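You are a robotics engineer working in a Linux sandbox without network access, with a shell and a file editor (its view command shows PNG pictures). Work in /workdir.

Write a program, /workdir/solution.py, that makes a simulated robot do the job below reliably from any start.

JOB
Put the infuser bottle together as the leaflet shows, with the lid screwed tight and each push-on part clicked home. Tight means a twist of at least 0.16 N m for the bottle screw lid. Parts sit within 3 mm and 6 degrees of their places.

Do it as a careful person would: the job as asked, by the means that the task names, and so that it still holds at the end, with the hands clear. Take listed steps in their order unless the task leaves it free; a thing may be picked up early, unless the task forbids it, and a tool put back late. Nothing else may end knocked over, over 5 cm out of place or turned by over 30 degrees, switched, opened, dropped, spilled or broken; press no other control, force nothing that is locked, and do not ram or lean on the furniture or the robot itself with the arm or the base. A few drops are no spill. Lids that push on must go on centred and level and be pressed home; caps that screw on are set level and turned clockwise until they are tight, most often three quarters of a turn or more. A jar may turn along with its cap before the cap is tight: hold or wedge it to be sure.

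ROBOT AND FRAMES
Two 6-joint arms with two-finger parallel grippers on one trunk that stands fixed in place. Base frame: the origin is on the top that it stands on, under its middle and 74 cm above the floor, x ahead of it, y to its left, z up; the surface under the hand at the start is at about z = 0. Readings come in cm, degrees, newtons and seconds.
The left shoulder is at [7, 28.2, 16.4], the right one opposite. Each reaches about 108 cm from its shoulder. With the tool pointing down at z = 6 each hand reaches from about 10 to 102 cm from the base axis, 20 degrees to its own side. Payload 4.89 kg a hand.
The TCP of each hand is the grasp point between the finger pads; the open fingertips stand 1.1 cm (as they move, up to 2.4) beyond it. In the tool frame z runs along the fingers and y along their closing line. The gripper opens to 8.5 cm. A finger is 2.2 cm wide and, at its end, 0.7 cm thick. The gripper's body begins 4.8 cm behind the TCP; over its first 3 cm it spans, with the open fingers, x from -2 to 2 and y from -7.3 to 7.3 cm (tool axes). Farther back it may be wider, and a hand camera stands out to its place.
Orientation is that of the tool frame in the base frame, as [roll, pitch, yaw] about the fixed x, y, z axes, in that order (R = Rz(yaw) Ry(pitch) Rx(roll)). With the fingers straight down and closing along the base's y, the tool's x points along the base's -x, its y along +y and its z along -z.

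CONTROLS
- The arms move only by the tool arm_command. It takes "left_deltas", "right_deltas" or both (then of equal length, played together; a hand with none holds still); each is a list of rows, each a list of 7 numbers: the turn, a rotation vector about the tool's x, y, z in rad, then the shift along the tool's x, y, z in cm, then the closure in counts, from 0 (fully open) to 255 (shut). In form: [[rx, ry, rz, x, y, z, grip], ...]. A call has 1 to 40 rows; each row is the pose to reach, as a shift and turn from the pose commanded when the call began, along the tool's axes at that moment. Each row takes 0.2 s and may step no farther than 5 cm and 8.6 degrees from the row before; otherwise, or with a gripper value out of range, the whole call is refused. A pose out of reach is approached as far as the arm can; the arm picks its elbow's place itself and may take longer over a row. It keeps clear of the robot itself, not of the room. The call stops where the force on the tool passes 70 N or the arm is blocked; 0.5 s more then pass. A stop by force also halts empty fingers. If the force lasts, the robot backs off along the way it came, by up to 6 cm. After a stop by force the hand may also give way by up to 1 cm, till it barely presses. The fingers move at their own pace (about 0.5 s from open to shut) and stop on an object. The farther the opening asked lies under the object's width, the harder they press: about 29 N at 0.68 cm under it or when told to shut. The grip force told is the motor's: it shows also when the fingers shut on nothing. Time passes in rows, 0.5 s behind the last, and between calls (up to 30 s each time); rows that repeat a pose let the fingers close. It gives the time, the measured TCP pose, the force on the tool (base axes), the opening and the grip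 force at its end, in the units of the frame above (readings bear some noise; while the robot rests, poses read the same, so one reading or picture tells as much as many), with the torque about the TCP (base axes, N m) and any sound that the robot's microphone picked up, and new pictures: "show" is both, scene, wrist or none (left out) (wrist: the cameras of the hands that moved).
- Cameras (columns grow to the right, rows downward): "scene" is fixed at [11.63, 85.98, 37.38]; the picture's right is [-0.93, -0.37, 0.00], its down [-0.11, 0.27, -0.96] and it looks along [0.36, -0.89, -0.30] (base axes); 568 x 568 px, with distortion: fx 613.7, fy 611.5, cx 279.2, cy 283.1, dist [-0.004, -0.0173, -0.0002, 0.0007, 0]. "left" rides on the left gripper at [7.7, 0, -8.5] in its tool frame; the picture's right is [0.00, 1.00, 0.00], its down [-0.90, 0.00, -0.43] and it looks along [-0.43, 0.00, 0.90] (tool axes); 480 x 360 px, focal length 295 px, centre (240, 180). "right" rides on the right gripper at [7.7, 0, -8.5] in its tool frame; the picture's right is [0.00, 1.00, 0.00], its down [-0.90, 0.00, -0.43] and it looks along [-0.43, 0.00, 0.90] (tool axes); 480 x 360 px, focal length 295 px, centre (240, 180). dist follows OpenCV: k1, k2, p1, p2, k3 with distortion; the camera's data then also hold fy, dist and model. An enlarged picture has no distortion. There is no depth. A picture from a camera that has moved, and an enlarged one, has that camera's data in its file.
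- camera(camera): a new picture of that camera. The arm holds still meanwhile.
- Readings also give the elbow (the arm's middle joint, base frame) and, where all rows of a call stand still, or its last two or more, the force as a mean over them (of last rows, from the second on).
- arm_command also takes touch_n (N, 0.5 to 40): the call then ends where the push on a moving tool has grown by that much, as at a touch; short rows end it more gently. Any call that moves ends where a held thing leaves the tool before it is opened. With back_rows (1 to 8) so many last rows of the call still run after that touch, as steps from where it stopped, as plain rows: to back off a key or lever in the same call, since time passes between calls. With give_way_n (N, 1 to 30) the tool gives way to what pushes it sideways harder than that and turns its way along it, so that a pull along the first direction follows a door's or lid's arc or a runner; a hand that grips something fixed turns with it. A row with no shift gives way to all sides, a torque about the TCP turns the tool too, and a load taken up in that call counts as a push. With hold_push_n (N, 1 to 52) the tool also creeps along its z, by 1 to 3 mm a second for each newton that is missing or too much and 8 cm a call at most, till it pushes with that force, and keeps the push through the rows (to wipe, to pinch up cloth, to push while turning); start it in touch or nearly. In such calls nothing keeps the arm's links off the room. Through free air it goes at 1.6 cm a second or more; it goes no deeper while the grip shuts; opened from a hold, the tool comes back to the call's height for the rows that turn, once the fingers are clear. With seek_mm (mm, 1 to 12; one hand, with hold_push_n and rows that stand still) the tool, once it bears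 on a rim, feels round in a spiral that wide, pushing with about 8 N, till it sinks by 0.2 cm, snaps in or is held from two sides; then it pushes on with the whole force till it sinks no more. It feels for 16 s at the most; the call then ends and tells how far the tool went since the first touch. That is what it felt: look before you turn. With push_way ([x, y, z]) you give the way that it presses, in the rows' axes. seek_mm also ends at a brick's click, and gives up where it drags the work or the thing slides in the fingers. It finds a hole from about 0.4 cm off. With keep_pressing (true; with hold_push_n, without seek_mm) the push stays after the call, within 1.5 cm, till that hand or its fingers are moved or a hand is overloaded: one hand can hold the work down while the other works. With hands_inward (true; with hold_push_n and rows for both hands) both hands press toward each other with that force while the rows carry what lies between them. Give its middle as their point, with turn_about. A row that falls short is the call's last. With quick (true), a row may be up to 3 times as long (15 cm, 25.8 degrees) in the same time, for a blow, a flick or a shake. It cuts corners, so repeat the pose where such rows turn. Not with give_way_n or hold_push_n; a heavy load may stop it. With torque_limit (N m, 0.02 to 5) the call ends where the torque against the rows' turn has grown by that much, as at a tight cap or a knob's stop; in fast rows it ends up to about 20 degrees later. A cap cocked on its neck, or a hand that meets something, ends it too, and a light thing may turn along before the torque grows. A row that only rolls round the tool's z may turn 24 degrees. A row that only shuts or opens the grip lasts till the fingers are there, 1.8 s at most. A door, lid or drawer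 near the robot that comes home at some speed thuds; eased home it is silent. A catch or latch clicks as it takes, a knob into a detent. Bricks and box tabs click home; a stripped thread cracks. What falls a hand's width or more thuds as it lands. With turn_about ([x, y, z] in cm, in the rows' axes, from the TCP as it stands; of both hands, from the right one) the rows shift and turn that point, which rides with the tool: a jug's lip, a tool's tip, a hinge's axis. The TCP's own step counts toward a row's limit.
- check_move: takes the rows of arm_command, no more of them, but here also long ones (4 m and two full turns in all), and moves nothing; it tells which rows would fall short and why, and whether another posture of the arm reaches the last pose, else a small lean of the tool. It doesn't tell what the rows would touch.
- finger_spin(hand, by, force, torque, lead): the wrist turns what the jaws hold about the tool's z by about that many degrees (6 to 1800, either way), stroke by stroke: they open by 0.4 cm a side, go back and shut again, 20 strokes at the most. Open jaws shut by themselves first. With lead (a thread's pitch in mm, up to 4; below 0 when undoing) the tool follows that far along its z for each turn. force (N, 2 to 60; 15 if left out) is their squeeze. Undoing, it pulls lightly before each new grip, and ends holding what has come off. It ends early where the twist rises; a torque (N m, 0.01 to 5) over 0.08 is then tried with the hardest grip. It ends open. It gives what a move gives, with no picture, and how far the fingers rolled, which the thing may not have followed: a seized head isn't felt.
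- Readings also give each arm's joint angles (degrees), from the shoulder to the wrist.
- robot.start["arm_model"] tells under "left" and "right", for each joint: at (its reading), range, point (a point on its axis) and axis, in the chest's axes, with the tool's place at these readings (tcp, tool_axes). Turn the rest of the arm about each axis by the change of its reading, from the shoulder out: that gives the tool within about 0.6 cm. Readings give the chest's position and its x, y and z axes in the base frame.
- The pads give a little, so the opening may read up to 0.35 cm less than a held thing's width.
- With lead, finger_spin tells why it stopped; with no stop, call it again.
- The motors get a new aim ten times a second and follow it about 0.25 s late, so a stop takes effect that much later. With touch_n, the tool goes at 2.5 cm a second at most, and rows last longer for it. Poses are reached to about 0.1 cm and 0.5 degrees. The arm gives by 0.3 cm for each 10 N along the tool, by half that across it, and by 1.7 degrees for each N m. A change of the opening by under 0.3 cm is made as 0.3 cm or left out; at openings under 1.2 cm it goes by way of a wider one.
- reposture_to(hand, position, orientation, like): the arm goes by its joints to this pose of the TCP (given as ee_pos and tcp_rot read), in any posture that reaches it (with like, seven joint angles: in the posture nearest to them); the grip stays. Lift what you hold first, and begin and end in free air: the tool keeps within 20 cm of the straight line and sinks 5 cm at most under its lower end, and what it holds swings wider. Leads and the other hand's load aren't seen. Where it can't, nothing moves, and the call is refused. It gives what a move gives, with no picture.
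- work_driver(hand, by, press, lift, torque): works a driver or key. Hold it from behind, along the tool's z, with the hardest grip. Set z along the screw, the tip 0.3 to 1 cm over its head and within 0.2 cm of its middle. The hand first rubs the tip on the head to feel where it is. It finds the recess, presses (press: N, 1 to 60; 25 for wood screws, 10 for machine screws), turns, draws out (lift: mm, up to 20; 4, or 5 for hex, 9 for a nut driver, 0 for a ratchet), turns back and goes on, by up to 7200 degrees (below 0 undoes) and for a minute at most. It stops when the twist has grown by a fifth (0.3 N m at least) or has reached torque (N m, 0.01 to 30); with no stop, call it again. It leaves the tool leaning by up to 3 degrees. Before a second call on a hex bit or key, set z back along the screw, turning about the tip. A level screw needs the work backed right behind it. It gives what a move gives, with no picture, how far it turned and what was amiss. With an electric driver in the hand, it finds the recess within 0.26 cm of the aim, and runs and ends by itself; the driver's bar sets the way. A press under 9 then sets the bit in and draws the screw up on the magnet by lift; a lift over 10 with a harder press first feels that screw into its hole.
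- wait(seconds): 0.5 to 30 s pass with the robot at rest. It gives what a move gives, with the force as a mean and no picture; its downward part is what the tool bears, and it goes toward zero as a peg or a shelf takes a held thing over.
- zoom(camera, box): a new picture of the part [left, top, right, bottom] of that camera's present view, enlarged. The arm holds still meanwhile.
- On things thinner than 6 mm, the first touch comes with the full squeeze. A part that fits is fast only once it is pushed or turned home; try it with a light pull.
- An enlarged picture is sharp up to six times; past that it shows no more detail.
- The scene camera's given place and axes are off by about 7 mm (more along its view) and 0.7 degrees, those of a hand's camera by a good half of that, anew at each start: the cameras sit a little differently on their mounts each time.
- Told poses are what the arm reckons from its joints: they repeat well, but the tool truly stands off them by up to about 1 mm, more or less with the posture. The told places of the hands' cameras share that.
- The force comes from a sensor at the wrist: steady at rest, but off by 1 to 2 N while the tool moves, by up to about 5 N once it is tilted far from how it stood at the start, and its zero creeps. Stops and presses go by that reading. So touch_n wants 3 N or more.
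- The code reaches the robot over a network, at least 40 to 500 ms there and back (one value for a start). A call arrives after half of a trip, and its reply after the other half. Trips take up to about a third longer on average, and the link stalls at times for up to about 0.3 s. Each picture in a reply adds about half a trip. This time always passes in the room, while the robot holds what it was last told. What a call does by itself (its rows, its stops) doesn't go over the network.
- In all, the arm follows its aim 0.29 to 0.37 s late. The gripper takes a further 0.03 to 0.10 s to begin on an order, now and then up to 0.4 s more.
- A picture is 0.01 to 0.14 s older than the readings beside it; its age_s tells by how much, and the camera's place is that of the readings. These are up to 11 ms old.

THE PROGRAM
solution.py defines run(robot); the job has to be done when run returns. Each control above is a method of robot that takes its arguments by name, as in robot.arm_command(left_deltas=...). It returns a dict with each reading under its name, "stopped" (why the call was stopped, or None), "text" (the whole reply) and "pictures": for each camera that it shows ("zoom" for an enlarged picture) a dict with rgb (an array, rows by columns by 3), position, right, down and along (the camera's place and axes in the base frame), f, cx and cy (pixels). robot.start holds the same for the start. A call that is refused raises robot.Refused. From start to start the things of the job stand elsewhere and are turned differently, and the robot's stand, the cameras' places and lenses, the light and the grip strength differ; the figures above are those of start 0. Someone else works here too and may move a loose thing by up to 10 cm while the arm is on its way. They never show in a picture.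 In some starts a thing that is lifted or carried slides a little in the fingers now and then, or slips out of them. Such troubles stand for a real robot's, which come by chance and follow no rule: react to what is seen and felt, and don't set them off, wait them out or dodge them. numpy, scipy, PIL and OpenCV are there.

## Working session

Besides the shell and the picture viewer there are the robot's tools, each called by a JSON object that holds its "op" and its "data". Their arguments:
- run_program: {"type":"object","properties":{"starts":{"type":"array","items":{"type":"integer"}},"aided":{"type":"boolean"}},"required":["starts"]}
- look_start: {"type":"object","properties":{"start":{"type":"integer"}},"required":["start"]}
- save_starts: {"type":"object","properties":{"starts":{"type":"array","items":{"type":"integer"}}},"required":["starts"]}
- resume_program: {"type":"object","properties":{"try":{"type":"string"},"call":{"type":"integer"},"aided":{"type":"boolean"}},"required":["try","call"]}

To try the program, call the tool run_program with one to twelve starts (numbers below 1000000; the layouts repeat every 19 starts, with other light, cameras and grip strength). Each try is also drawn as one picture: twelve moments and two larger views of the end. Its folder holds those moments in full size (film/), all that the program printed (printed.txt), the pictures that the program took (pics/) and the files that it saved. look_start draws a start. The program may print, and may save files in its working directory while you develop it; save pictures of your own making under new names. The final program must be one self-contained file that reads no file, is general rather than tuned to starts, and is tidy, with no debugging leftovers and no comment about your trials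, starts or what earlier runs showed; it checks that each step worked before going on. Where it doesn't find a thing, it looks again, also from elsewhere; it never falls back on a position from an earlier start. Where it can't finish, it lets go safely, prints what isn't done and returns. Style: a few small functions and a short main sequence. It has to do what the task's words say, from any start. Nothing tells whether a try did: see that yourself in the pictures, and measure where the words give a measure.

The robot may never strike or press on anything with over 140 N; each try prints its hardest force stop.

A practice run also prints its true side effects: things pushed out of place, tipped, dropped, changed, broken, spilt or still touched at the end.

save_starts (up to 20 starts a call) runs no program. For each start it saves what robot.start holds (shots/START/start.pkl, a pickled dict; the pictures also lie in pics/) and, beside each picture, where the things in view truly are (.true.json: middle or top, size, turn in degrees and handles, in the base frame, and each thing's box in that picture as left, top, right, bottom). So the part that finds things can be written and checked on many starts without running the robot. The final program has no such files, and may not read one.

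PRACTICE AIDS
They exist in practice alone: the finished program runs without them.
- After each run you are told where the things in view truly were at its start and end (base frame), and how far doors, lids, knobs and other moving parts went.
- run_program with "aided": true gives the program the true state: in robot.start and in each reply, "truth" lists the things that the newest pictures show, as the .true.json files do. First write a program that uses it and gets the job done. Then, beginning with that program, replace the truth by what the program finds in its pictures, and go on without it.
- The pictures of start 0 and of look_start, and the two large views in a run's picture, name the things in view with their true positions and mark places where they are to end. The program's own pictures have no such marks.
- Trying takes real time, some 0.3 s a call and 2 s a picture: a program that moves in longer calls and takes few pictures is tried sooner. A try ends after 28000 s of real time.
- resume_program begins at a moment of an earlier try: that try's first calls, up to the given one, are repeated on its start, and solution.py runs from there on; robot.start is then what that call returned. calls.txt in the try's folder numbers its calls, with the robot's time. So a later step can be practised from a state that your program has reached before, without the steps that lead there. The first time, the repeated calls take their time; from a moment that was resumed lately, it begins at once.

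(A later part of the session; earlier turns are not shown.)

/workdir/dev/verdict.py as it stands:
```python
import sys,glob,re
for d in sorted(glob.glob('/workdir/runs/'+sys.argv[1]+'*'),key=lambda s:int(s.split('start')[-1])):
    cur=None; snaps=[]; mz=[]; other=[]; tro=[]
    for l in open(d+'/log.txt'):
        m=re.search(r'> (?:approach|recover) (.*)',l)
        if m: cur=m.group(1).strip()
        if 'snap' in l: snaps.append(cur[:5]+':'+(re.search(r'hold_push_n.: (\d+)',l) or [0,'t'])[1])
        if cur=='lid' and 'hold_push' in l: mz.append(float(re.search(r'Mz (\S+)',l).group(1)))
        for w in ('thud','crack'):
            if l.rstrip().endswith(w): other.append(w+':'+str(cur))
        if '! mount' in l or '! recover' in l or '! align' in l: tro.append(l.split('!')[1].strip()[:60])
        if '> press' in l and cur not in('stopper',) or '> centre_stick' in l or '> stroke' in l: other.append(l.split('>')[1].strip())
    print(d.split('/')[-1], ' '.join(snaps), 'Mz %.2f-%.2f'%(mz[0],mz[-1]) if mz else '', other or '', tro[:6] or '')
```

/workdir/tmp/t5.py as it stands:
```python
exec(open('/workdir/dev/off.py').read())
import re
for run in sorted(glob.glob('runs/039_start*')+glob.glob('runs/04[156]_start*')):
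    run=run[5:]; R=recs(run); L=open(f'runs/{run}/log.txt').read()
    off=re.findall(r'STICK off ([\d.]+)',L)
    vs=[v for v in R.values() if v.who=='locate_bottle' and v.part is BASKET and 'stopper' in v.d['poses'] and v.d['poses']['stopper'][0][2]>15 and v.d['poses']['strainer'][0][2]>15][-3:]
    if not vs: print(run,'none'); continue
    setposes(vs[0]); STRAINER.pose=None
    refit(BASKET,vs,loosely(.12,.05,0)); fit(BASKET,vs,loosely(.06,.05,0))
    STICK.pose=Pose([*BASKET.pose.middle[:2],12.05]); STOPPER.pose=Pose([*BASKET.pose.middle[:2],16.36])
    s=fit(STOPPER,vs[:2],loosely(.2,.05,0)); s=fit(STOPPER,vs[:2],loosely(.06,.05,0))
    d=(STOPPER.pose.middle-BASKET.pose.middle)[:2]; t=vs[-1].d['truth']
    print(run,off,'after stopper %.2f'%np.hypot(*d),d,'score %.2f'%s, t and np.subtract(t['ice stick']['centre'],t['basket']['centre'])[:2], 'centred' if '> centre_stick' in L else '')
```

{"op": "run_program", "data": {"starts": [108,109,110,111,112,113,114,115,116,117,118,119]}}

```text
start 108: the program ran to its end; ended at 1085 s after 735 calls; force stops 0; side effects: none; picture: runs/054_start108/film.png
truly, at the start (base frame, cm): grip sleeve middle [27.8, 2.5, 3.4], turned 88.0 degrees; carry loop middle [24.0, 22.2, 2.0], turned -90.0 degrees; infuser basket middle [40.0, 29.3, 5.8], turned -73.0 degrees; ice stick middle [37.2, -13.7, 4.8], turned -24.0 degrees; seal ring middle [24.0, -18.0, 2.0], turned -90.0 degrees; bottle body middle [43.6, -12.6, 3.5], turned 124.0 degrees; ice stick stopper middle [43.2, -30.5, 1.9], turned 124.0 degrees; strainer middle [32.5, -18.0, 2.6], turned -90.0 degrees; bottle screw lid middle [43.7, -22.9, 3.3], turned -32.0 degrees; spout cap middle [37.4, -21.8, 2.1], turned -90.0 degrees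; bottle leaflet middle [59.8, -6.0, 13.3], turned -90.0 degrees; purple stock tumbler middle [63.0, -52.5, 4.5], turned 90.0 degrees; red stock tumbler middle [62.5, -61.0, 4.5], turned 90.0 degrees; bottle work board middle [32.5, -6.0, 1.1], turned -90.0 degrees; bottle boot middle [28.5, -6.0, 2.1], turned -90.0 degrees
truly, at the end (base frame, cm): grip sleeve middle [28.6, -6.0, 5.8], turned 87.0 degrees; carry loop middle [28.6, -7.5, 14.4], turned -91.0 degrees; infuser basket middle [28.7, -6.0, 12.7], turned -118.0 degrees; ice stick middle [28.5, -5.9, 12.1], turned -14.0 degrees; bottle body middle [28.6, -6.0, 8.8], turned 152.0 degrees; bottle screw lid middle [28.6, -6.0, 17.2], turned 167.0 degrees; drinking spout middle [28.6, -6.0, 20.3], turned 50.0 degrees; spout cap middle [28.6, -6.0, 21.0], turned -59.0 degrees; yellow stock tumbler middle [63.5, 40.5, 4.5], turned 90.0 degrees; purple stock tumbler middle [63.0, -52.5, 4.5], turned 90.0 degrees; red stock tumbler middle [62.5, -61.0, 4.5], turned 90.0 degrees; bottle leaflet middle [59.8, -6.0, 13.3], turned -90.0 degrees
the spout slipped out of the fingers
the bottle is assembled

start 109: the program ran to its end; ended at 896 s after 653 calls; force stops 0; side effects: none; picture: runs/054_start109/film.png
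truly, at the start (base frame, cm): grip sleeve middle [47.8, 2.9, 3.4], turned -131.0 degrees; carry loop middle [29.0, 27.2, 2.0], turned -90.0 degrees; infuser basket middle [39.3, 34.0, 5.8], turned 85.0 degrees; ice stick middle [47.7, 18.3, 4.8], turned -56.0 degrees; seal ring middle [29.0, -13.0, 2.0], turned -90.0 degrees; bottle body middle [32.0, 17.9, 3.5], turned 166.0 degrees; ice stick stopper middle [40.0, -32.9, 1.9], turned 96.0 degrees; strainer middle [37.5, -13.0, 2.6], turned -90.0 degrees; bottle screw lid middle [47.2, -19.1, 3.3], turned 26.0 degrees; spout cap middle [34.3, -19.1, 2.1], turned -157.0 degrees; purple stock tumbler middle [68.0, -47.5, 4.5], turned 90.0 degrees; bottle leaflet middle [64.8, -1.0, 13.3], turned -90.0 degrees; red stock tumbler middle [67.5, -56.0, 4.5], turned 90.0 degrees; bottle work board middle [37.5, -1.0, 1.1], turned -90.0 degrees; bottle boot middle [33.5, -1.0, 2.1], turned -90.0 degrees
truly, at the end (base frame, cm): grip sleeve middle [33.6, -1.0, 5.8], turned -149.0 degrees; carry loop middle [33.7, -2.4, 14.4], turned -89.0 degrees; infuser basket middle [33.6, -0.9, 12.7], turned 41.0 degrees; ice stick middle [33.6, -0.8, 12.1], turned -84.0 degrees; bottle body middle [33.6, -0.9, 8.8], turned -147.0 degrees; bottle screw lid middle [33.6, -0.9, 17.2], turned -149.0 degrees; drinking spout middle [33.6, -0.9, 20.3], turned 37.0 degrees; spout cap middle [33.6, -0.9, 21.0], turned -127.0 degrees; purple stock tumbler middle [68.0, -47.5, 4.5], turned 90.0 degrees; yellow stock tumbler middle [68.5, 45.5, 4.5], turned 90.0 degrees; red stock tumbler middle [67.5, -56.0, 4.5], turned 90.0 degrees
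the bottle is assembled

start 110: the program ran to its end; ended at 1143 s after 665 calls; force stops 0; side effects: none; picture: runs/054_start110/film.png
truly, at the start (base frame, cm): grip sleeve middle [49.9, -12.1, 3.4], turned 166.0 degrees; carry loop middle [29.0, 17.2, 2.0], turned -90.0 degrees; infuser basket middle [40.9, 23.8, 5.8], turned 168.0 degrees; ice stick middle [31.4, 3.7, 4.8], turned 30.0 degrees; seal ring middle [29.0, -23.0, 2.0], turned -90.0 degrees; bottle body middle [42.6, 11.2, 3.5], turned 174.0 degrees; ice stick stopper middle [33.7, -47.5, 1.9], turned -30.0 degrees; strainer middle [37.5, -23.0, 2.6], turned -90.0 degrees; bottle screw lid middle [44.5, -21.1, 3.3], turned 87.0 degrees; drinking spout middle [25.0, -8.1, 2.3], turned 140.0 degrees; spout cap middle [39.9, -11.7, 2.1], turned -110.0 degrees; bottle leaflet middle [65.2, -9.9, 13.3], turned -89.0 degrees; bottle work board middle [37.5, -11.0, 1.1], turned -90.0 degrees; bottle boot middle [33.5, -11.0, 2.1], turned -90.0 degrees; purple stock tumbler middle [68.0, -57.5, 4.5], turned 90.0 degrees; red stock tumbler middle [67.5, -66.0, 4.5], turned 90.0 degrees
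truly, at the end (base frame, cm): grip sleeve middle [33.8, -11.0, 5.8], turned 179.0 degrees; carry loop middle [33.9, -12.6, 14.4], turned -90.0 degrees; infuser basket middle [33.9, -11.0, 12.7], turned 123.0 degrees; ice stick middle [34.1, -10.9, 12.1], turned 14.0 degrees; bottle body middle [33.8, -11.1, 8.8], turned 143.0 degrees; bottle screw lid middle [33.8, -11.1, 17.2], turned -87.0 degrees; drinking spout middle [33.8, -11.1, 20.3], turned 126.0 degrees; spout cap middle [33.8, -11.1, 21.0], turned -59.0 degrees; blue stock tumbler middle [58.5, 42.5, 4.5], turned 90.0 degrees; green stock tumbler middle [67.0, 44.0, 4.5], turned 90.0 degrees; yellow stock tumbler middle [68.5, 35.5, 4.5], turned 90.0 degrees; purple stock tumbler middle [68.0, -57.5, 4.5], turned 90.0 degrees; red stock tumbler middle [67.5, -66.0, 4.5], turned 90.0 degrees; bottle boot middle [33.8, -11.1, 2.1], turned -90.0 degrees; bottle work board middle [37.5, -11.0, 1.1], turned -90.0 degrees; bottle leaflet middle [65.2, -9.9, 13.3], turned -89.0 degrees
the bottle is assembled

start 111: the program ran to its end; ended at 887 s after 649 calls; force stops 0; side effects: none; picture: runs/054_start111/film.png
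truly, at the start (base frame, cm): grip sleeve middle [32.0, 6.5, 3.4], turned -166.0 degrees; carry loop middle [29.0, 17.2, 2.0], turned -90.0 degrees; infuser basket middle [32.5, 25.6, 5.8], turned 162.0 degrees; ice stick middle [47.0, -21.8, 4.8], turned 49.0 degrees; seal ring middle [29.0, -23.0, 2.0], turned -90.0 degrees; bottle body middle [46.0, 10.0, 8.4], turned -90.0 degrees; ice stick stopper middle [40.6, -48.5, 1.9], turned -151.0 degrees; strainer middle [37.5, -23.0, 2.6], turned -90.0 degrees; bottle screw lid middle [44.4, -32.8, 3.3], turned -72.0 degrees; drinking spout middle [19.6, -22.5, 1.4], turned 73.0 degrees; spout cap middle [47.5, -4.9, 2.1], turned -50.0 degrees; bottle leaflet middle [64.8, -12.6, 13.3], turned -90.0 degrees; purple stock tumbler middle [68.0, -57.5, 4.5], turned 90.0 degrees; red stock tumbler middle [67.5, -66.0, 4.5], turned 90.0 degrees; bottle work board middle [37.5, -11.0, 1.1], turned -90.0 degrees; bottle boot middle [33.5, -11.0, 2.1], turned -90.0 degrees
truly, at the end (base frame, cm): grip sleeve middle [33.7, -10.9, 5.8], turned -172.0 degrees; carry loop middle [33.7, -12.4, 14.4], turned -89.0 degrees; infuser basket middle [33.8, -10.9, 12.7], turned 117.0 degrees; ice stick middle [33.8, -11.1, 12.1], turned 67.0 degrees; bottle body middle [33.7, -10.9, 8.8], turned -121.0 degrees; bottle screw lid middle [33.7, -10.9, 17.2], turned 102.0 degrees; drinking spout middle [33.7, -10.9, 20.3], turned 105.0 degrees; spout cap middle [33.7, -10.9, 21.0], turned -50.0 degrees; blue stock tumbler middle [58.5, 42.5, 4.5], turned 90.0 degrees; green stock tumbler middle [67.0, 44.0, 4.5], turned 90.0 degrees; yellow stock tumbler middle [68.5, 35.5, 4.5], turned 90.0 degrees; purple stock tumbler middle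 [68.0, -57.5, 4.5], turned 90.0 degrees; bottle leaflet middle [64.8, -12.6, 13.3], turned -90.0 degrees; red stock tumbler middle [67.5, -66.0, 4.5], turned 90.0 degrees; bottle boot middle [33.7, -10.9, 2.1], turned -91.0 degrees; bottle work board middle [37.5, -11.0, 1.1], turned -90.0 degrees
the bottle is assembled

start 112: the program ran to its end; ended at 1057 s after 669 calls; force stops 0; side effects: none; picture: runs/054_start112/film.png
truly, at the start (base frame, cm): grip sleeve middle [42.7, -3.0, 3.4], turned 97.0 degrees; carry loop middle [29.0, 17.2, 2.0], turned -90.0 degrees; infuser basket middle [51.8, 18.4, 5.8], turned -142.0 degrees; ice stick middle [50.9, -32.2, 4.8], turned 160.0 degrees; seal ring middle [29.0, -23.0, 2.0], turned -90.0 degrees; bottle body middle [44.9, -13.6, 3.5], turned -50.0 degrees; ice stick stopper middle [36.7, -34.1, 1.9], turned -81.0 degrees; strainer middle [37.5, -23.0, 2.6], turned -90.0 degrees; bottle screw lid middle [44.4, 6.7, 3.3], turned -133.0 degrees; drinking spout middle [27.1, 0.7, 2.3], turned 44.0 degrees; spout cap middle [31.2, -27.9, 2.1], turned -9.0 degrees; bottle leaflet middle [64.8, -9.7, 13.3], turned -91.0 degrees; purple stock tumbler middle [68.0, -57.5, 4.5], turned 90.0 degrees; red stock tumbler middle [67.5, -66.0, 4.5], turned 90.0 degrees; bottle work board middle [37.5, -11.0, 1.1], turned -90.0 degrees; bottle boot middle [33.5, -11.0, 2.1], turned -90.0 degrees
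truly, at the end (base frame, cm): grip sleeve middle [33.6, -11.1, 5.8], turned 74.0 degrees; carry loop middle [33.6, -12.6, 14.4], turned -89.0 degrees; infuser basket middle [33.6, -11.1, 12.7], turned -175.0 degrees; ice stick middle [33.6, -11.0, 12.1], turned -166.0 degrees; bottle body middle [33.6, -11.0, 8.8], turned -106.0 degrees; bottle screw lid middle [33.6, -11.0, 17.2], turned 7.0 degrees; drinking spout middle [33.6, -11.0, 20.3], turned 41.0 degrees; spout cap middle [33.6, -11.0, 21.0], turned 20.0 degrees; yellow stock tumbler middle [68.5, 35.5, 4.5], turned 90.0 degrees; purple stock tumbler middle [68.0, -57.5, 4.5], turned 90.0 degrees; red stock tumbler middle [67.5, -66.0, 4.5], turned 90.0 degrees; bottle boot middle [33.6, -11.0, 2.1], turned -91.0 degrees; bottle work board middle [37.5, -11.0, 1.1], turned -90.0 degrees; bottle leaflet middle [64.8, -9.7, 13.3], turned -91.0 degrees
the bottle is assembled

start 113: the program ran to its end; ended at 1027 s after 774 calls; force stops 0; side effects: none; picture: runs/054_start113/film.png
truly, at the start (base frame, cm): grip sleeve middle [31.2, 6.1, 3.4], turned 28.0 degrees; carry loop middle [19.0, 22.2, 2.0], turned -90.0 degrees; infuser basket middle [30.3, 38.2, 2.1], turned 0.0 degrees; ice stick middle [39.1, -3.6, 4.8], turned 67.0 degrees; seal ring middle [19.0, -18.0, 2.0], turned -90.0 degrees; bottle body middle [40.3, 6.7, 3.5], turned 121.0 degrees; ice stick stopper middle [37.0, -38.0, 1.9], turned -13.0 degrees; strainer middle [27.5, -18.0, 2.6], turned -90.0 degrees; bottle screw lid middle [35.0, -24.4, 3.3], turned 166.0 degrees; spout cap middle [35.6, -10.9, 2.1], turned -176.0 degrees; bottle leaflet middle [54.9, -5.0, 13.3], turned -90.0 degrees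; purple stock tumbler middle [58.0, -52.5, 4.5], turned 90.0 degrees; red stock tumbler middle [57.5, -61.0, 4.5], turned 90.0 degrees; bottle work board middle [27.5, -6.0, 1.1], turned -90.0 degrees; bottle boot middle [23.5, -6.0, 2.1], turned -90.0 degrees
truly, at the end (base frame, cm): grip sleeve middle [23.6, -5.9, 5.8], turned 19.0 degrees; carry loop middle [23.7, -7.4, 14.4], turned -91.0 degrees; infuser basket middle [23.7, -5.9, 12.7], turned -139.0 degrees; bottle body middle [23.7, -5.9, 8.8], turned 2.0 degrees; bottle screw lid middle [23.7, -5.9, 17.2], turned -10.0 degrees; drinking spout middle [23.7, -5.9, 20.3], turned -73.0 degrees; spout cap middle [23.7, -5.9, 21.0], turned -161.0 degrees; blue stock tumbler middle [48.5, 47.5, 4.5], turned 90.0 degrees; yellow stock tumbler middle [58.5, 40.5, 4.5], turned 90.0 degrees; green stock tumbler middle [57.0, 49.0, 4.5], turned 90.0 degrees; purple stock tumbler middle [58.0, -52.5, 4.5], turned 90.0 degrees; red stock tumbler middle [57.5, -61.0, 4.5], turned 90.0 degrees; bottle leaflet middle [54.9, -5.0, 13.3], turned -90.0 degrees
the bottle is assembled

start 114: the program ran to its end; ended at 1023 s after 670 calls; force stops 0; side effects: none; picture: runs/054_start114/film.png
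truly, at the start (base frame, cm): grip sleeve middle [47.1, 25.8, 3.4], turned -168.0 degrees; carry loop middle [29.0, 32.2, 2.0], turned -90.0 degrees; infuser basket middle [37.8, 38.6, 5.8], turned -131.0 degrees; ice stick middle [39.4, 4.9, 4.8], turned 3.0 degrees; seal ring middle [29.0, -8.0, 2.0], turned -90.0 degrees; bottle body middle [45.5, 6.7, 3.5], turned 65.0 degrees; ice stick stopper middle [42.8, -22.3, 1.9], turned -136.0 degrees; strainer middle [37.5, -8.0, 2.6], turned -90.0 degrees; bottle screw lid middle [48.2, -4.0, 3.3], turned -3.0 degrees; drinking spout middle [20.6, -13.9, 1.4], turned 101.0 degrees; spout cap middle [46.1, -17.6, 2.1], turned 38.0 degrees; bottle leaflet middle [64.5, 5.1, 13.3], turned -89.0 degrees; bottle work board middle [37.5, 4.0, 1.1], turned -90.0 degrees; purple stock tumbler middle [68.0, -42.5, 4.5], turned 90.0 degrees; yellow stock tumbler middle [68.5, 50.5, 4.5], turned 90.0 degrees; bottle boot middle [33.5, 4.0, 2.1], turned -90.0 degrees
truly, at the end (base frame, cm): grip sleeve middle [33.7, 4.0, 5.8], turned 163.0 degrees; carry loop middle [33.8, 2.6, 14.4], turned -87.0 degrees; infuser basket middle [33.7, 4.0, 12.7], turned 170.0 degrees; ice stick middle [33.8, 4.0, 12.1], turned 7.0 degrees; bottle body middle [33.7, 4.0, 8.8], turned -6.0 degrees; bottle screw lid middle [33.7, 4.0, 17.2], turned 170.0 degrees; drinking spout middle [33.7, 4.0, 20.3], turned 107.0 degrees; spout cap middle [33.7, 4.0, 21.0], turned 68.0 degrees; blue stock tumbler middle [58.5, 57.5, 4.5], turned 90.0 degrees; purple stock tumbler middle [68.0, -42.5, 4.5], turned 90.0 degrees; red stock tumbler middle [67.5, -51.0, 4.5], turned 90.0 degrees; yellow stock tumbler middle [68.5, 50.5, 4.5], turned 90.0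 degrees; green stock tumbler middle [67.0, 59.0, 4.5], turned 90.0 degrees
the bottle is assembled

start 115: the program ran to its end; ended at 1179 s after 833 calls; force stops 0; side effects: none; picture: runs/054_start115/film.png
truly, at the start (base frame, cm): grip sleeve middle [27.6, 16.0, 3.4], turned 158.0 degrees; carry loop middle [19.0, 27.2, 2.0], turned -90.0 degrees; infuser basket middle [30.7, 43.8, 2.0], turned -168.0 degrees; ice stick middle [40.4, 10.7, 4.8], turned -111.0 degrees; seal ring middle [19.0, -13.0, 2.0], turned -90.0 degrees; bottle body middle [30.7, 0.9, 3.5], turned -130.0 degrees; ice stick stopper middle [37.7, -30.6, 1.9], turned -66.0 degrees; strainer middle [27.5, -13.0, 2.6], turned -90.0 degrees; bottle screw lid middle [36.6, -21.9, 3.3], turned -142.0 degrees; drinking spout middle [9.7, 8.1, 1.0], turned -130.0 degrees; spout cap middle [41.0, -0.4, 2.1], turned 136.0 degrees; bottle leaflet middle [54.2, 0.5, 13.3], turned -91.0 degrees; purple stock tumbler middle [58.0, -47.5, 4.5], turned 90.0 degrees; red stock tumbler middle [57.5, -56.0, 4.5], turned 90.0 degrees; yellow stock tumbler middle [58.5, 45.5, 4.5], turned 90.0 degrees; bottle work board middle [27.5, -1.0, 1.1], turned -90.0 degrees
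truly, at the end (base frame, cm): grip sleeve middle [23.7, -1.1, 5.8], turned 127.0 degrees; carry loop middle [23.8, -2.6, 14.4], turned -89.0 degrees; infuser basket middle [23.7, -1.1, 12.7], turned 159.0 degrees; bottle body middle [23.7, -1.1, 8.8], turned 37.0 degrees; bottle screw lid middle [23.7, -1.1, 17.2], turned 61.0 degrees; drinking spout middle [23.7, -1.1, 20.3], turned 119.0 degrees; spout cap middle [23.7, -1.1, 21.0], turned 121.0 degrees; blue stock tumbler middle [48.5, 52.5, 4.5], turned 90.0 degrees; yellow stock tumbler middle [58.5, 45.5, 4.5], turned 90.0 degrees; purple stock tumbler middle [58.0, -47.5, 4.5], turned 90.0 degrees; green stock tumbler middle [57.0, 54.0, 4.5], turned 90.0 degrees; red stock tumbler middle [57.5, -56.0, 4.5], turned 90.0 degrees
the ice stick slipped out of the fingers
the bottle is assembled

start 116: the program ran to its end; ended at 1192 s after 720 calls; force stops 0; side effects: none; picture: runs/054_start116/film.png
truly, at the start (base frame, cm): grip sleeve middle [28.4, 21.4, 3.4], turned -37.0 degrees; carry loop middle [19.0, 32.2, 2.0], turned -90.0 degrees; infuser basket middle [49.0, 32.7, 2.0], turned -85.0 degrees; ice stick middle [40.3, 14.1, 4.8], turned 61.0 degrees; seal ring middle [19.0, -8.0, 2.0], turned -90.0 degrees; bottle body middle [39.2, 22.6, 3.5], turned 163.0 degrees; ice stick stopper middle [30.4, -19.8, 1.9], turned 143.0 degrees; strainer middle [27.5, -8.0, 2.6], turned -90.0 degrees; bottle screw lid middle [38.8, 7.5, 3.3], turned 59.0 degrees; spout cap middle [40.3, -5.4, 2.1], turned 171.0 degrees; bottle leaflet middle [54.8, 4.0, 13.3], turned -90.0 degrees; yellow stock tumbler middle [58.5, 50.5, 4.5], turned 90.0 degrees; purple stock tumbler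 middle [58.0, -42.5, 4.5], turned 90.0 degrees; blue stock tumbler middle [48.5, 57.5, 4.5], turned 90.0 degrees; green stock tumbler middle [57.0, 59.0, 4.5], turned 90.0 degrees; bottle work board middle [27.5, 4.0, 1.1], turned -90.0 degrees
truly, at the end (base frame, cm): grip sleeve middle [23.7, 4.0, 5.8], turned -74.0 degrees; carry loop middle [23.7, 2.4, 14.4], turned -89.0 degrees; infuser basket middle [23.7, 3.9, 12.7], turned 81.0 degrees; ice stick middle [23.7, 4.0, 12.1], turned 28.0 degrees; bottle body middle [23.7, 4.0, 8.8], turned 34.0 degrees; bottle screw lid middle [23.7, 4.0, 17.2], turned -157.0 degrees; drinking spout middle [23.7, 4.0, 20.3], turned -169.0 degrees; spout cap middle [23.7, 4.0, 21.0], turned -174.0 degrees; purple stock tumbler middle [58.0, -42.5, 4.5], turned 90.0 degrees; blue stock tumbler middle [48.5, 57.5, 4.5], turned 90.0 degrees; red stock tumbler middle [57.5, -51.0, 4.5], turned 90.0 degrees; yellow stock tumbler middle [58.5, 50.5, 4.5], turned 90.0 degrees; green stock tumbler middle [57.0, 59.0, 4.5], turned 90.0 degrees; bottle leaflet middle [54.8, 4.0, 13.3], turned -90.0 degrees
the bottle is assembled

start 117: the program ran to its end; ended at 1064 s after 758 calls; force stops 0; side effects: none; picture: runs/054_start117/film.png
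truly, at the start (base frame, cm): grip sleeve middle [20.6, -0.3, 3.4], turned 175.0 degrees; infuser basket middle [34.6, 24.3, 5.8], turned -124.0 degrees; ice stick middle [35.5, -10.8, 4.8], turned -114.0 degrees; seal ring middle [19.0, -23.0, 2.0], turned -90.0 degrees; bottle body middle [34.0, 5.3, 3.5], turned 0.0 degrees; ice stick stopper middle [35.4, -37.0, 1.9], turned 18.0 degrees; strainer middle [27.5, -23.0, 2.6], turned -90.0 degrees; bottle screw lid middle [38.6, -20.3, 3.3], turned -180.0 degrees; spout cap middle [32.4, -30.3, 2.1], turned 125.0 degrees; bottle leaflet middle [54.3, -7.2, 13.3], turned -91.0 degrees; purple stock tumbler middle [58.0, -57.5, 4.5], turned 90.0 degrees; bottle work board middle [27.5, -11.0, 1.1], turned -90.0 degrees; bottle boot middle [23.5, -11.0, 2.1], turned -90.0 degrees; red stock tumbler middle [57.5, -66.0, 4.5], turned 90.0 degrees
truly, at the end (base frame, cm): grip sleeve middle [23.5, -11.0, 5.8], turned 167.0 degrees; carry loop middle [23.5, -12.5, 14.4], turned -92.0 degrees; bottle body middle [23.5, -11.0, 8.8], turned 6.0 degrees; bottle screw lid middle [23.5, -11.0, 17.2], turned -8.0 degrees; drinking spout middle [23.5, -11.0, 20.3], turned -85.0 degrees; spout cap middle [23.5, -11.0, 21.0], turned 170.0 degrees; purple stock tumbler middle [58.0, -57.5, 4.5], turned 90.0 degrees; red stock tumbler middle [57.5, -66.0, 4.5], turned 90.0 degrees; bottle leaflet middle [54.4, -7.2, 13.3], turned -91.0 degrees
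the bottle is assembled

start 118: the program ran to its end; ended at 982 s after 727 calls; force stops 0; side effects: none; picture: runs/054_start118/film.png
truly, at the start (base frame, cm): grip sleeve middle [32.9, 26.5, 3.4], turned -81.0 degrees; carry loop middle [24.0, 32.2, 2.0], turned -90.0 degrees; infuser basket middle [44.4, 29.4, 5.8], turned 116.0 degrees; ice stick middle [39.6, -1.1, 4.8], turned -165.0 degrees; seal ring middle [24.0, -8.0, 2.0], turned -90.0 degrees; bottle body middle [43.4, 11.2, 3.5], turned -18.0 degrees; ice stick stopper middle [38.5, -27.9, 1.9], turned -142.0 degrees; strainer middle [32.5, -8.0, 2.6], turned -90.0 degrees; bottle screw lid middle [43.0, -13.0, 3.3], turned 165.0 degrees; drinking spout middle [24.1, -25.4, 2.3], turned -156.0 degrees; spout cap middle [30.2, -13.4, 2.1], turned 147.0 degrees; bottle leaflet middle [59.8, 4.0, 13.3], turned -90.0 degrees; yellow stock tumbler middle [63.5, 50.5, 4.5], turned 90.0 degrees; bottle work board middle [32.5, 4.0, 1.1], turned -90.0 degrees; purple stock tumbler middle [63.0, -42.5, 4.5], turned 90.0 degrees; bottle boot middle [28.5, 4.0, 2.1], turned -90.0 degrees
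truly, at the end (base frame, cm): grip sleeve middle [28.6, 4.1, 5.8], turned -131.0 degrees; carry loop middle [28.6, 2.6, 14.4], turned -88.0 degrees; infuser basket middle [28.6, 4.1, 12.7], turned 73.0 degrees; ice stick middle [28.6, 4.2, 12.1], turned -150.0 degrees; bottle body middle [28.6, 4.1, 8.8], turned 16.0 degrees; bottle screw lid middle [28.6, 4.1, 17.2], turned -7.0 degrees; drinking spout middle [28.6, 4.1, 20.3], turned -132.0 degrees; spout cap middle [28.6, 4.1, 21.0], turned 177.0 degrees; purple stock tumbler middle [63.0, -42.5, 4.5], turned 90.0 degrees; red stock tumbler middle [62.5, -51.0, 4.5], turned 90.0 degrees; yellow stock tumbler middle [63.5, 50.5, 4.5], turned 90.0 degrees; green stock tumbler middle [62.0, 59.0, 4.5], turned 90.0 degrees
the bottle is assembled

start 119: the program ran to its end; ended at 1067 s after 708 calls; force stops 0; side effects: none; picture: runs/054_start119/film.png
truly, at the start (base frame, cm): grip sleeve middle [29.6, 11.9, 3.4], turned 113.0 degrees; carry loop middle [24.0, 22.2, 2.0], turned -90.0 degrees; infuser basket middle [43.2, 26.1, 5.8], turned -121.0 degrees; ice stick middle [35.0, -6.6, 4.8], turned -21.0 degrees; bottle body middle [39.4, 14.6, 3.5], turned -124.0 degrees; ice stick stopper middle [40.9, -29.1, 1.9], turned 81.0 degrees; strainer middle [32.5, -18.0, 2.6], turned -90.0 degrees; bottle screw lid middle [42.5, -10.5, 3.3], turned 65.0 degrees; spout cap middle [29.1, -12.5, 2.1], turned 172.0 degrees; bottle leaflet middle [59.0, -3.5, 13.3], turned -91.0 degrees; purple stock tumbler middle [63.0, -52.5, 4.5], turned 90.0 degrees; red stock tumbler middle [62.5, -61.0, 4.5], turned 90.0 degrees; yellow stock tumbler middle [63.5, 40.5, 4.5], turned 90.0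 degrees; bottle work board middle [32.5, -6.0, 1.1], turned -90.0 degrees; blue stock tumbler middle [53.5, 47.5, 4.5], turned 90.0 degrees; bottle boot middle [28.5, -6.0, 2.1], turned -90.0 degrees
truly, at the end (base frame, cm): grip sleeve middle [28.8, -5.9, 5.8], turned 92.0 degrees; carry loop middle [28.7, -7.4, 14.4], turned -93.0 degrees; infuser basket middle [28.8, -6.0, 12.7], turned -167.0 degrees; bottle body middle [28.7, -5.9, 8.8], turned -106.0 degrees; bottle screw lid middle [28.7, -5.9, 17.2], turned -123.0 degrees; drinking spout middle [28.7, -5.9, 20.3], turned -50.0 degrees; spout cap middle [28.7, -5.9, 21.0], turned -158.0 degrees; blue stock tumbler middle [53.5, 47.5, 4.5], turned 90.0 degrees; green stock tumbler middle [62.0, 49.0, 4.5], turned 90.0 degrees; yellow stock tumbler middle [63.5, 40.5, 4.5], turned 90.0 degrees; purple stock tumbler middle [63.0, -52.5, 4.5], turned 90.0 degrees; red stock tumbler middle [62.5, -61.0, 4.5], turned 90.0 degrees
the bottle is assembled
```

```bash
cd /workdir; python dev/verdict.py 054; sed -i "s/glob.glob('runs\/039_start\*')+glob.glob('runs\/04\[156\]_start\*')/glob.glob('runs\/054_start*')/" tmp/t5.py; python tmp/t5.py; grep "fit locate_bottle" runs/054_start110/log.txt | awk 'NR%3==0' | cut -c1-150
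```

```text
054_start108 body:22 stopp:22 strai:22 spout:22 cap:14 Mz 0.03-0.30 ['press_round seal ring right', 'thud:spout'] ['mount the spout slipped out of the fingers']
054_start109 body:22 stopp:22 strai:22 spout:22 cap:14 Mz 0.01-0.29 ['centre_stick ice stick left', 'press_round seal ring right'] 
054_start110 body:22 stopp:22 strai:22 spout:22 cap:14 Mz 0.02-0.29 ['press_round seal ring right'] 
054_start111 body:22 stopp:22 strai:22 spout:14 cap:14 Mz 0.01-0.27 ['press_round seal ring right'] 
054_start112 body:22 stopp:22 strai:22 spout:22 cap:14 Mz 0.02-0.31 ['press_round seal ring right'] 
054_start113 body:22 stopp:22 strai:22 spout:14 cap:14 Mz 0.01-0.30 ['press_round seal ring right'] 
054_start114 body:22 stopp:22 strai:14 spout:22 cap:14 Mz 0.00-0.26 ['stroke_down sleeve left', 'press_round seal ring right'] 
054_start115 body:22 stopp:22 strai:22 spout:22 cap:14 Mz -0.03-0.25 ['stroke_down sleeve left', 'thud:ice stick', 'press_round seal ring right'] ['mount the ice stick slipped out of the fingers']
054_start116 body:22 stopp:22 strai:22 spout:14 cap:14 Mz -0.02-0.24 ['press_round seal ring right'] 
054_start117 body:22 stopp:22 strai:22 spout:14 cap:14 Mz -0.01-0.30 ['press body left', 'centre_stick ice stick right', 'press_round seal ring left'] 
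054_start118 body:22 stopp:22 strai:22 spout:22 cap:14 Mz 0.04-0.31 ['press_round seal ring right', 'stroke_outward seal ring right', 'press_round seal ring right'] 
054_start119 body:22 stopp:22 strai:22 spout:14 cap:14 Mz 0.00-0.27 ['press_round seal ring right'] 
054_start108 ['0.14'] after stopper 0.17 [-0.14  0.11] score 0.58 {} 
054_start109 ['0.09'] after stopper 0.12 [-0.03  0.12] score 0.66 {} centred
054_start110 ['0.10'] after stopper 0.17 [0.14 0.1 ] score 0.47 {} 
054_start111 ['0.01'] after stopper 0.05 [-0.05 -0.01] score 0.60 {} 
054_start112 ['0.10'] after stopper 0.09 [0.08 0.05] score 0.64 {} 
054_start113 ['0.02'] after stopper 0.03 [-0.01 -0.02] score 0.57 {} 
054_start114 ['0.12'] after stopper 0.06 [ 0.04 -0.05] score 0.54 {} 
054_start115 ['0.02'] after stopper 0.06 [0.05 0.02] score 0.60 {} 
054_start116 ['0.07'] after stopper 0.05 [0.02 0.04] score 0.62 {} 
054_start117 ['0.08'] after stopper 0.07 [-0.06 -0.02] score 0.38 {} centred
054_start118 ['0.05'] after stopper 0.03 [0.01 0.03] score 0.68 {} 
054_start119 ['0.13'] after stopper 0.19 [0.1  0.17] score 0.42 {} 
[130 238s]   fit locate_bottle boot [27, 28, 29] score 0.61 moved [ 0.   -0.   -0.01] [ 33.5  -10.98   2.04] tilt 0.0
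[173 304s]   fit locate_bottle body [33, 34, 35] score 0.51 moved [-0.   -0.    0.03] [ 33.42 -11.07   8.87] tilt 0.0
[220 374s]   fit locate_bottle body [40, 41, 42] score 0.41 moved [0.   0.   0.01] [ 33.61 -11.09   8.83] tilt 0.0
[261 429s]   fit locate_bottle carry loop [49, 50, 51] score 0.43 moved [-0.    0.    0.01] [ 33.65 -11.07  14.34] tilt 0.0
[306 498s]   fit locate_bottle basket [57, 58, 59] score 0.51 moved [-0.    0.    0.01] [ 33.67 -11.01  12.68] tilt 0.0
[324 530s]   fit locate_bottle basket [61, 62] score 0.53 moved [-0.    0.    0.02] [ 33.68 -11.02  12.71] tilt 0.0
[359 587s]   fit locate_bottle ice stick [67, 68, 69] score 0.34 moved [ 0.01 -0.01 -0.02] [ 33.71 -11.02  11.98] tilt 0.0
[407 661s]   fit locate_bottle basket [73, 74, 75] score 0.39 moved [-0.    0.    0.01] [ 33.63 -11.02  12.68] tilt 0.0
[440 708s]   fit locate_bottle strainer [79, 80, 81] score 0.59 moved [-0.  0.  0.] [ 33.7  -11.    17.88] tilt 0.0
[511 845s]   fit locate_bottle strainer [85, 86, 87] score 0.49 moved [0.   0.   0.03] [ 33.72 -11.06  17.97] tilt 0.0
[576 982s]   fit locate_bottle lid [91, 92, 93] score 0.48 moved [ 0.    0.   -0.02] [ 33.68 -11.08  17.07] tilt 0.0
[649 1111s]   fit locate_bottle spout [100, 101, 102] score 0.54 moved [-0.   -0.    0.02] [ 33.7  -11.08  20.32] tilt 0.0
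[663 1137s]  fit locate_bottle lid [104, 105] score 0.55 moved [0. 0. 0.] [ 33.7  -11.04  17.15] tilt 0.0
```

View /workdir/runs/054_start110/film.png

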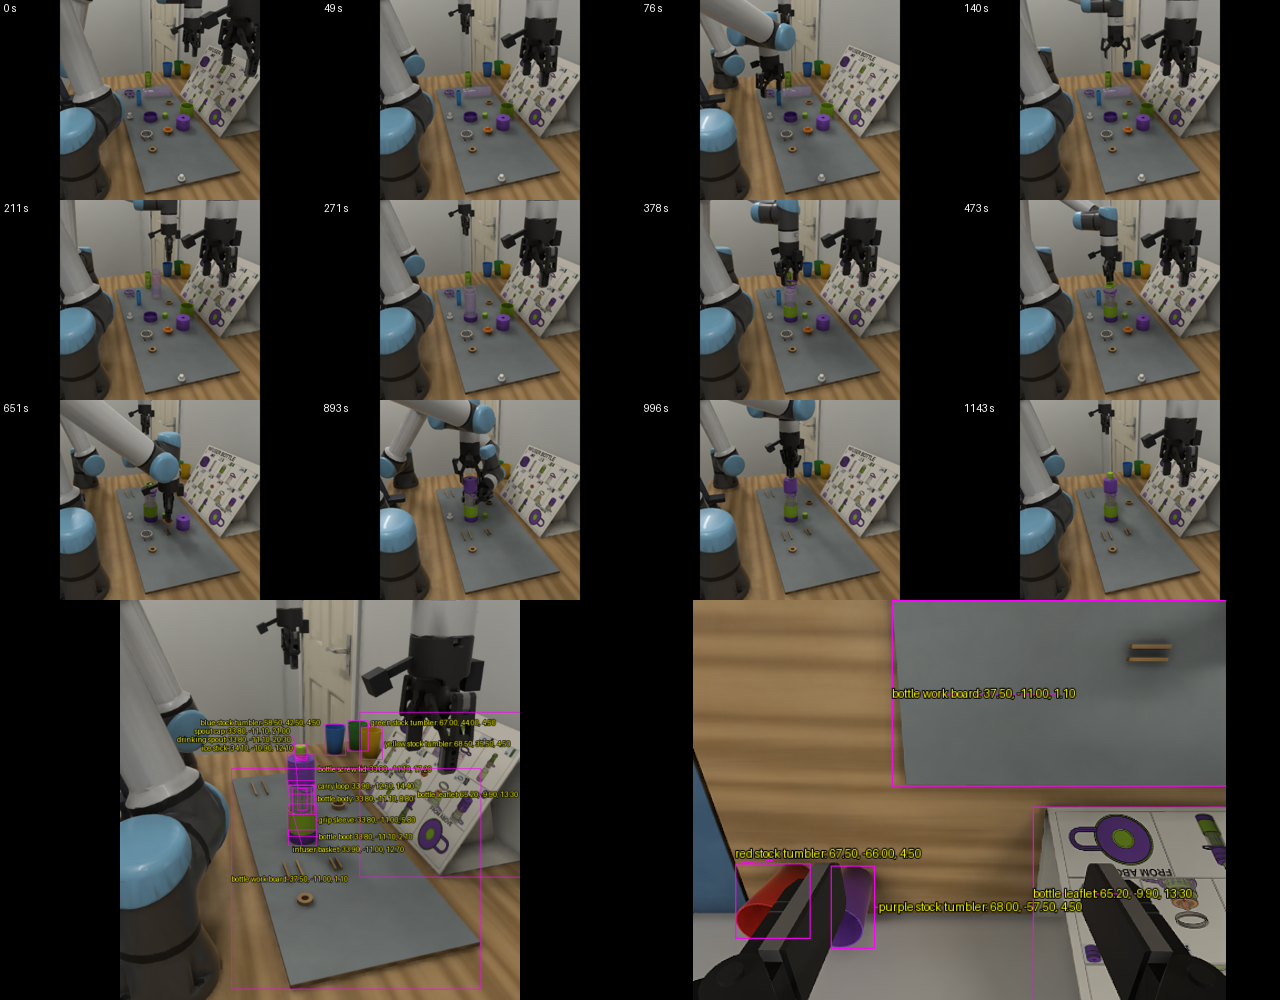

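```bash
cd /workdir && wc -l src/*.py && ls runs | tail -5
```

```text
  176 src/1_kit.py
  219 src/2_sight.py
  124 src/3_find.py
  185 src/4_arm.py
  124 src/5_bench.py
  760 src/6_steps.py
 1588 total
054_start115
054_start116
054_start117
054_start118
054_start119
```

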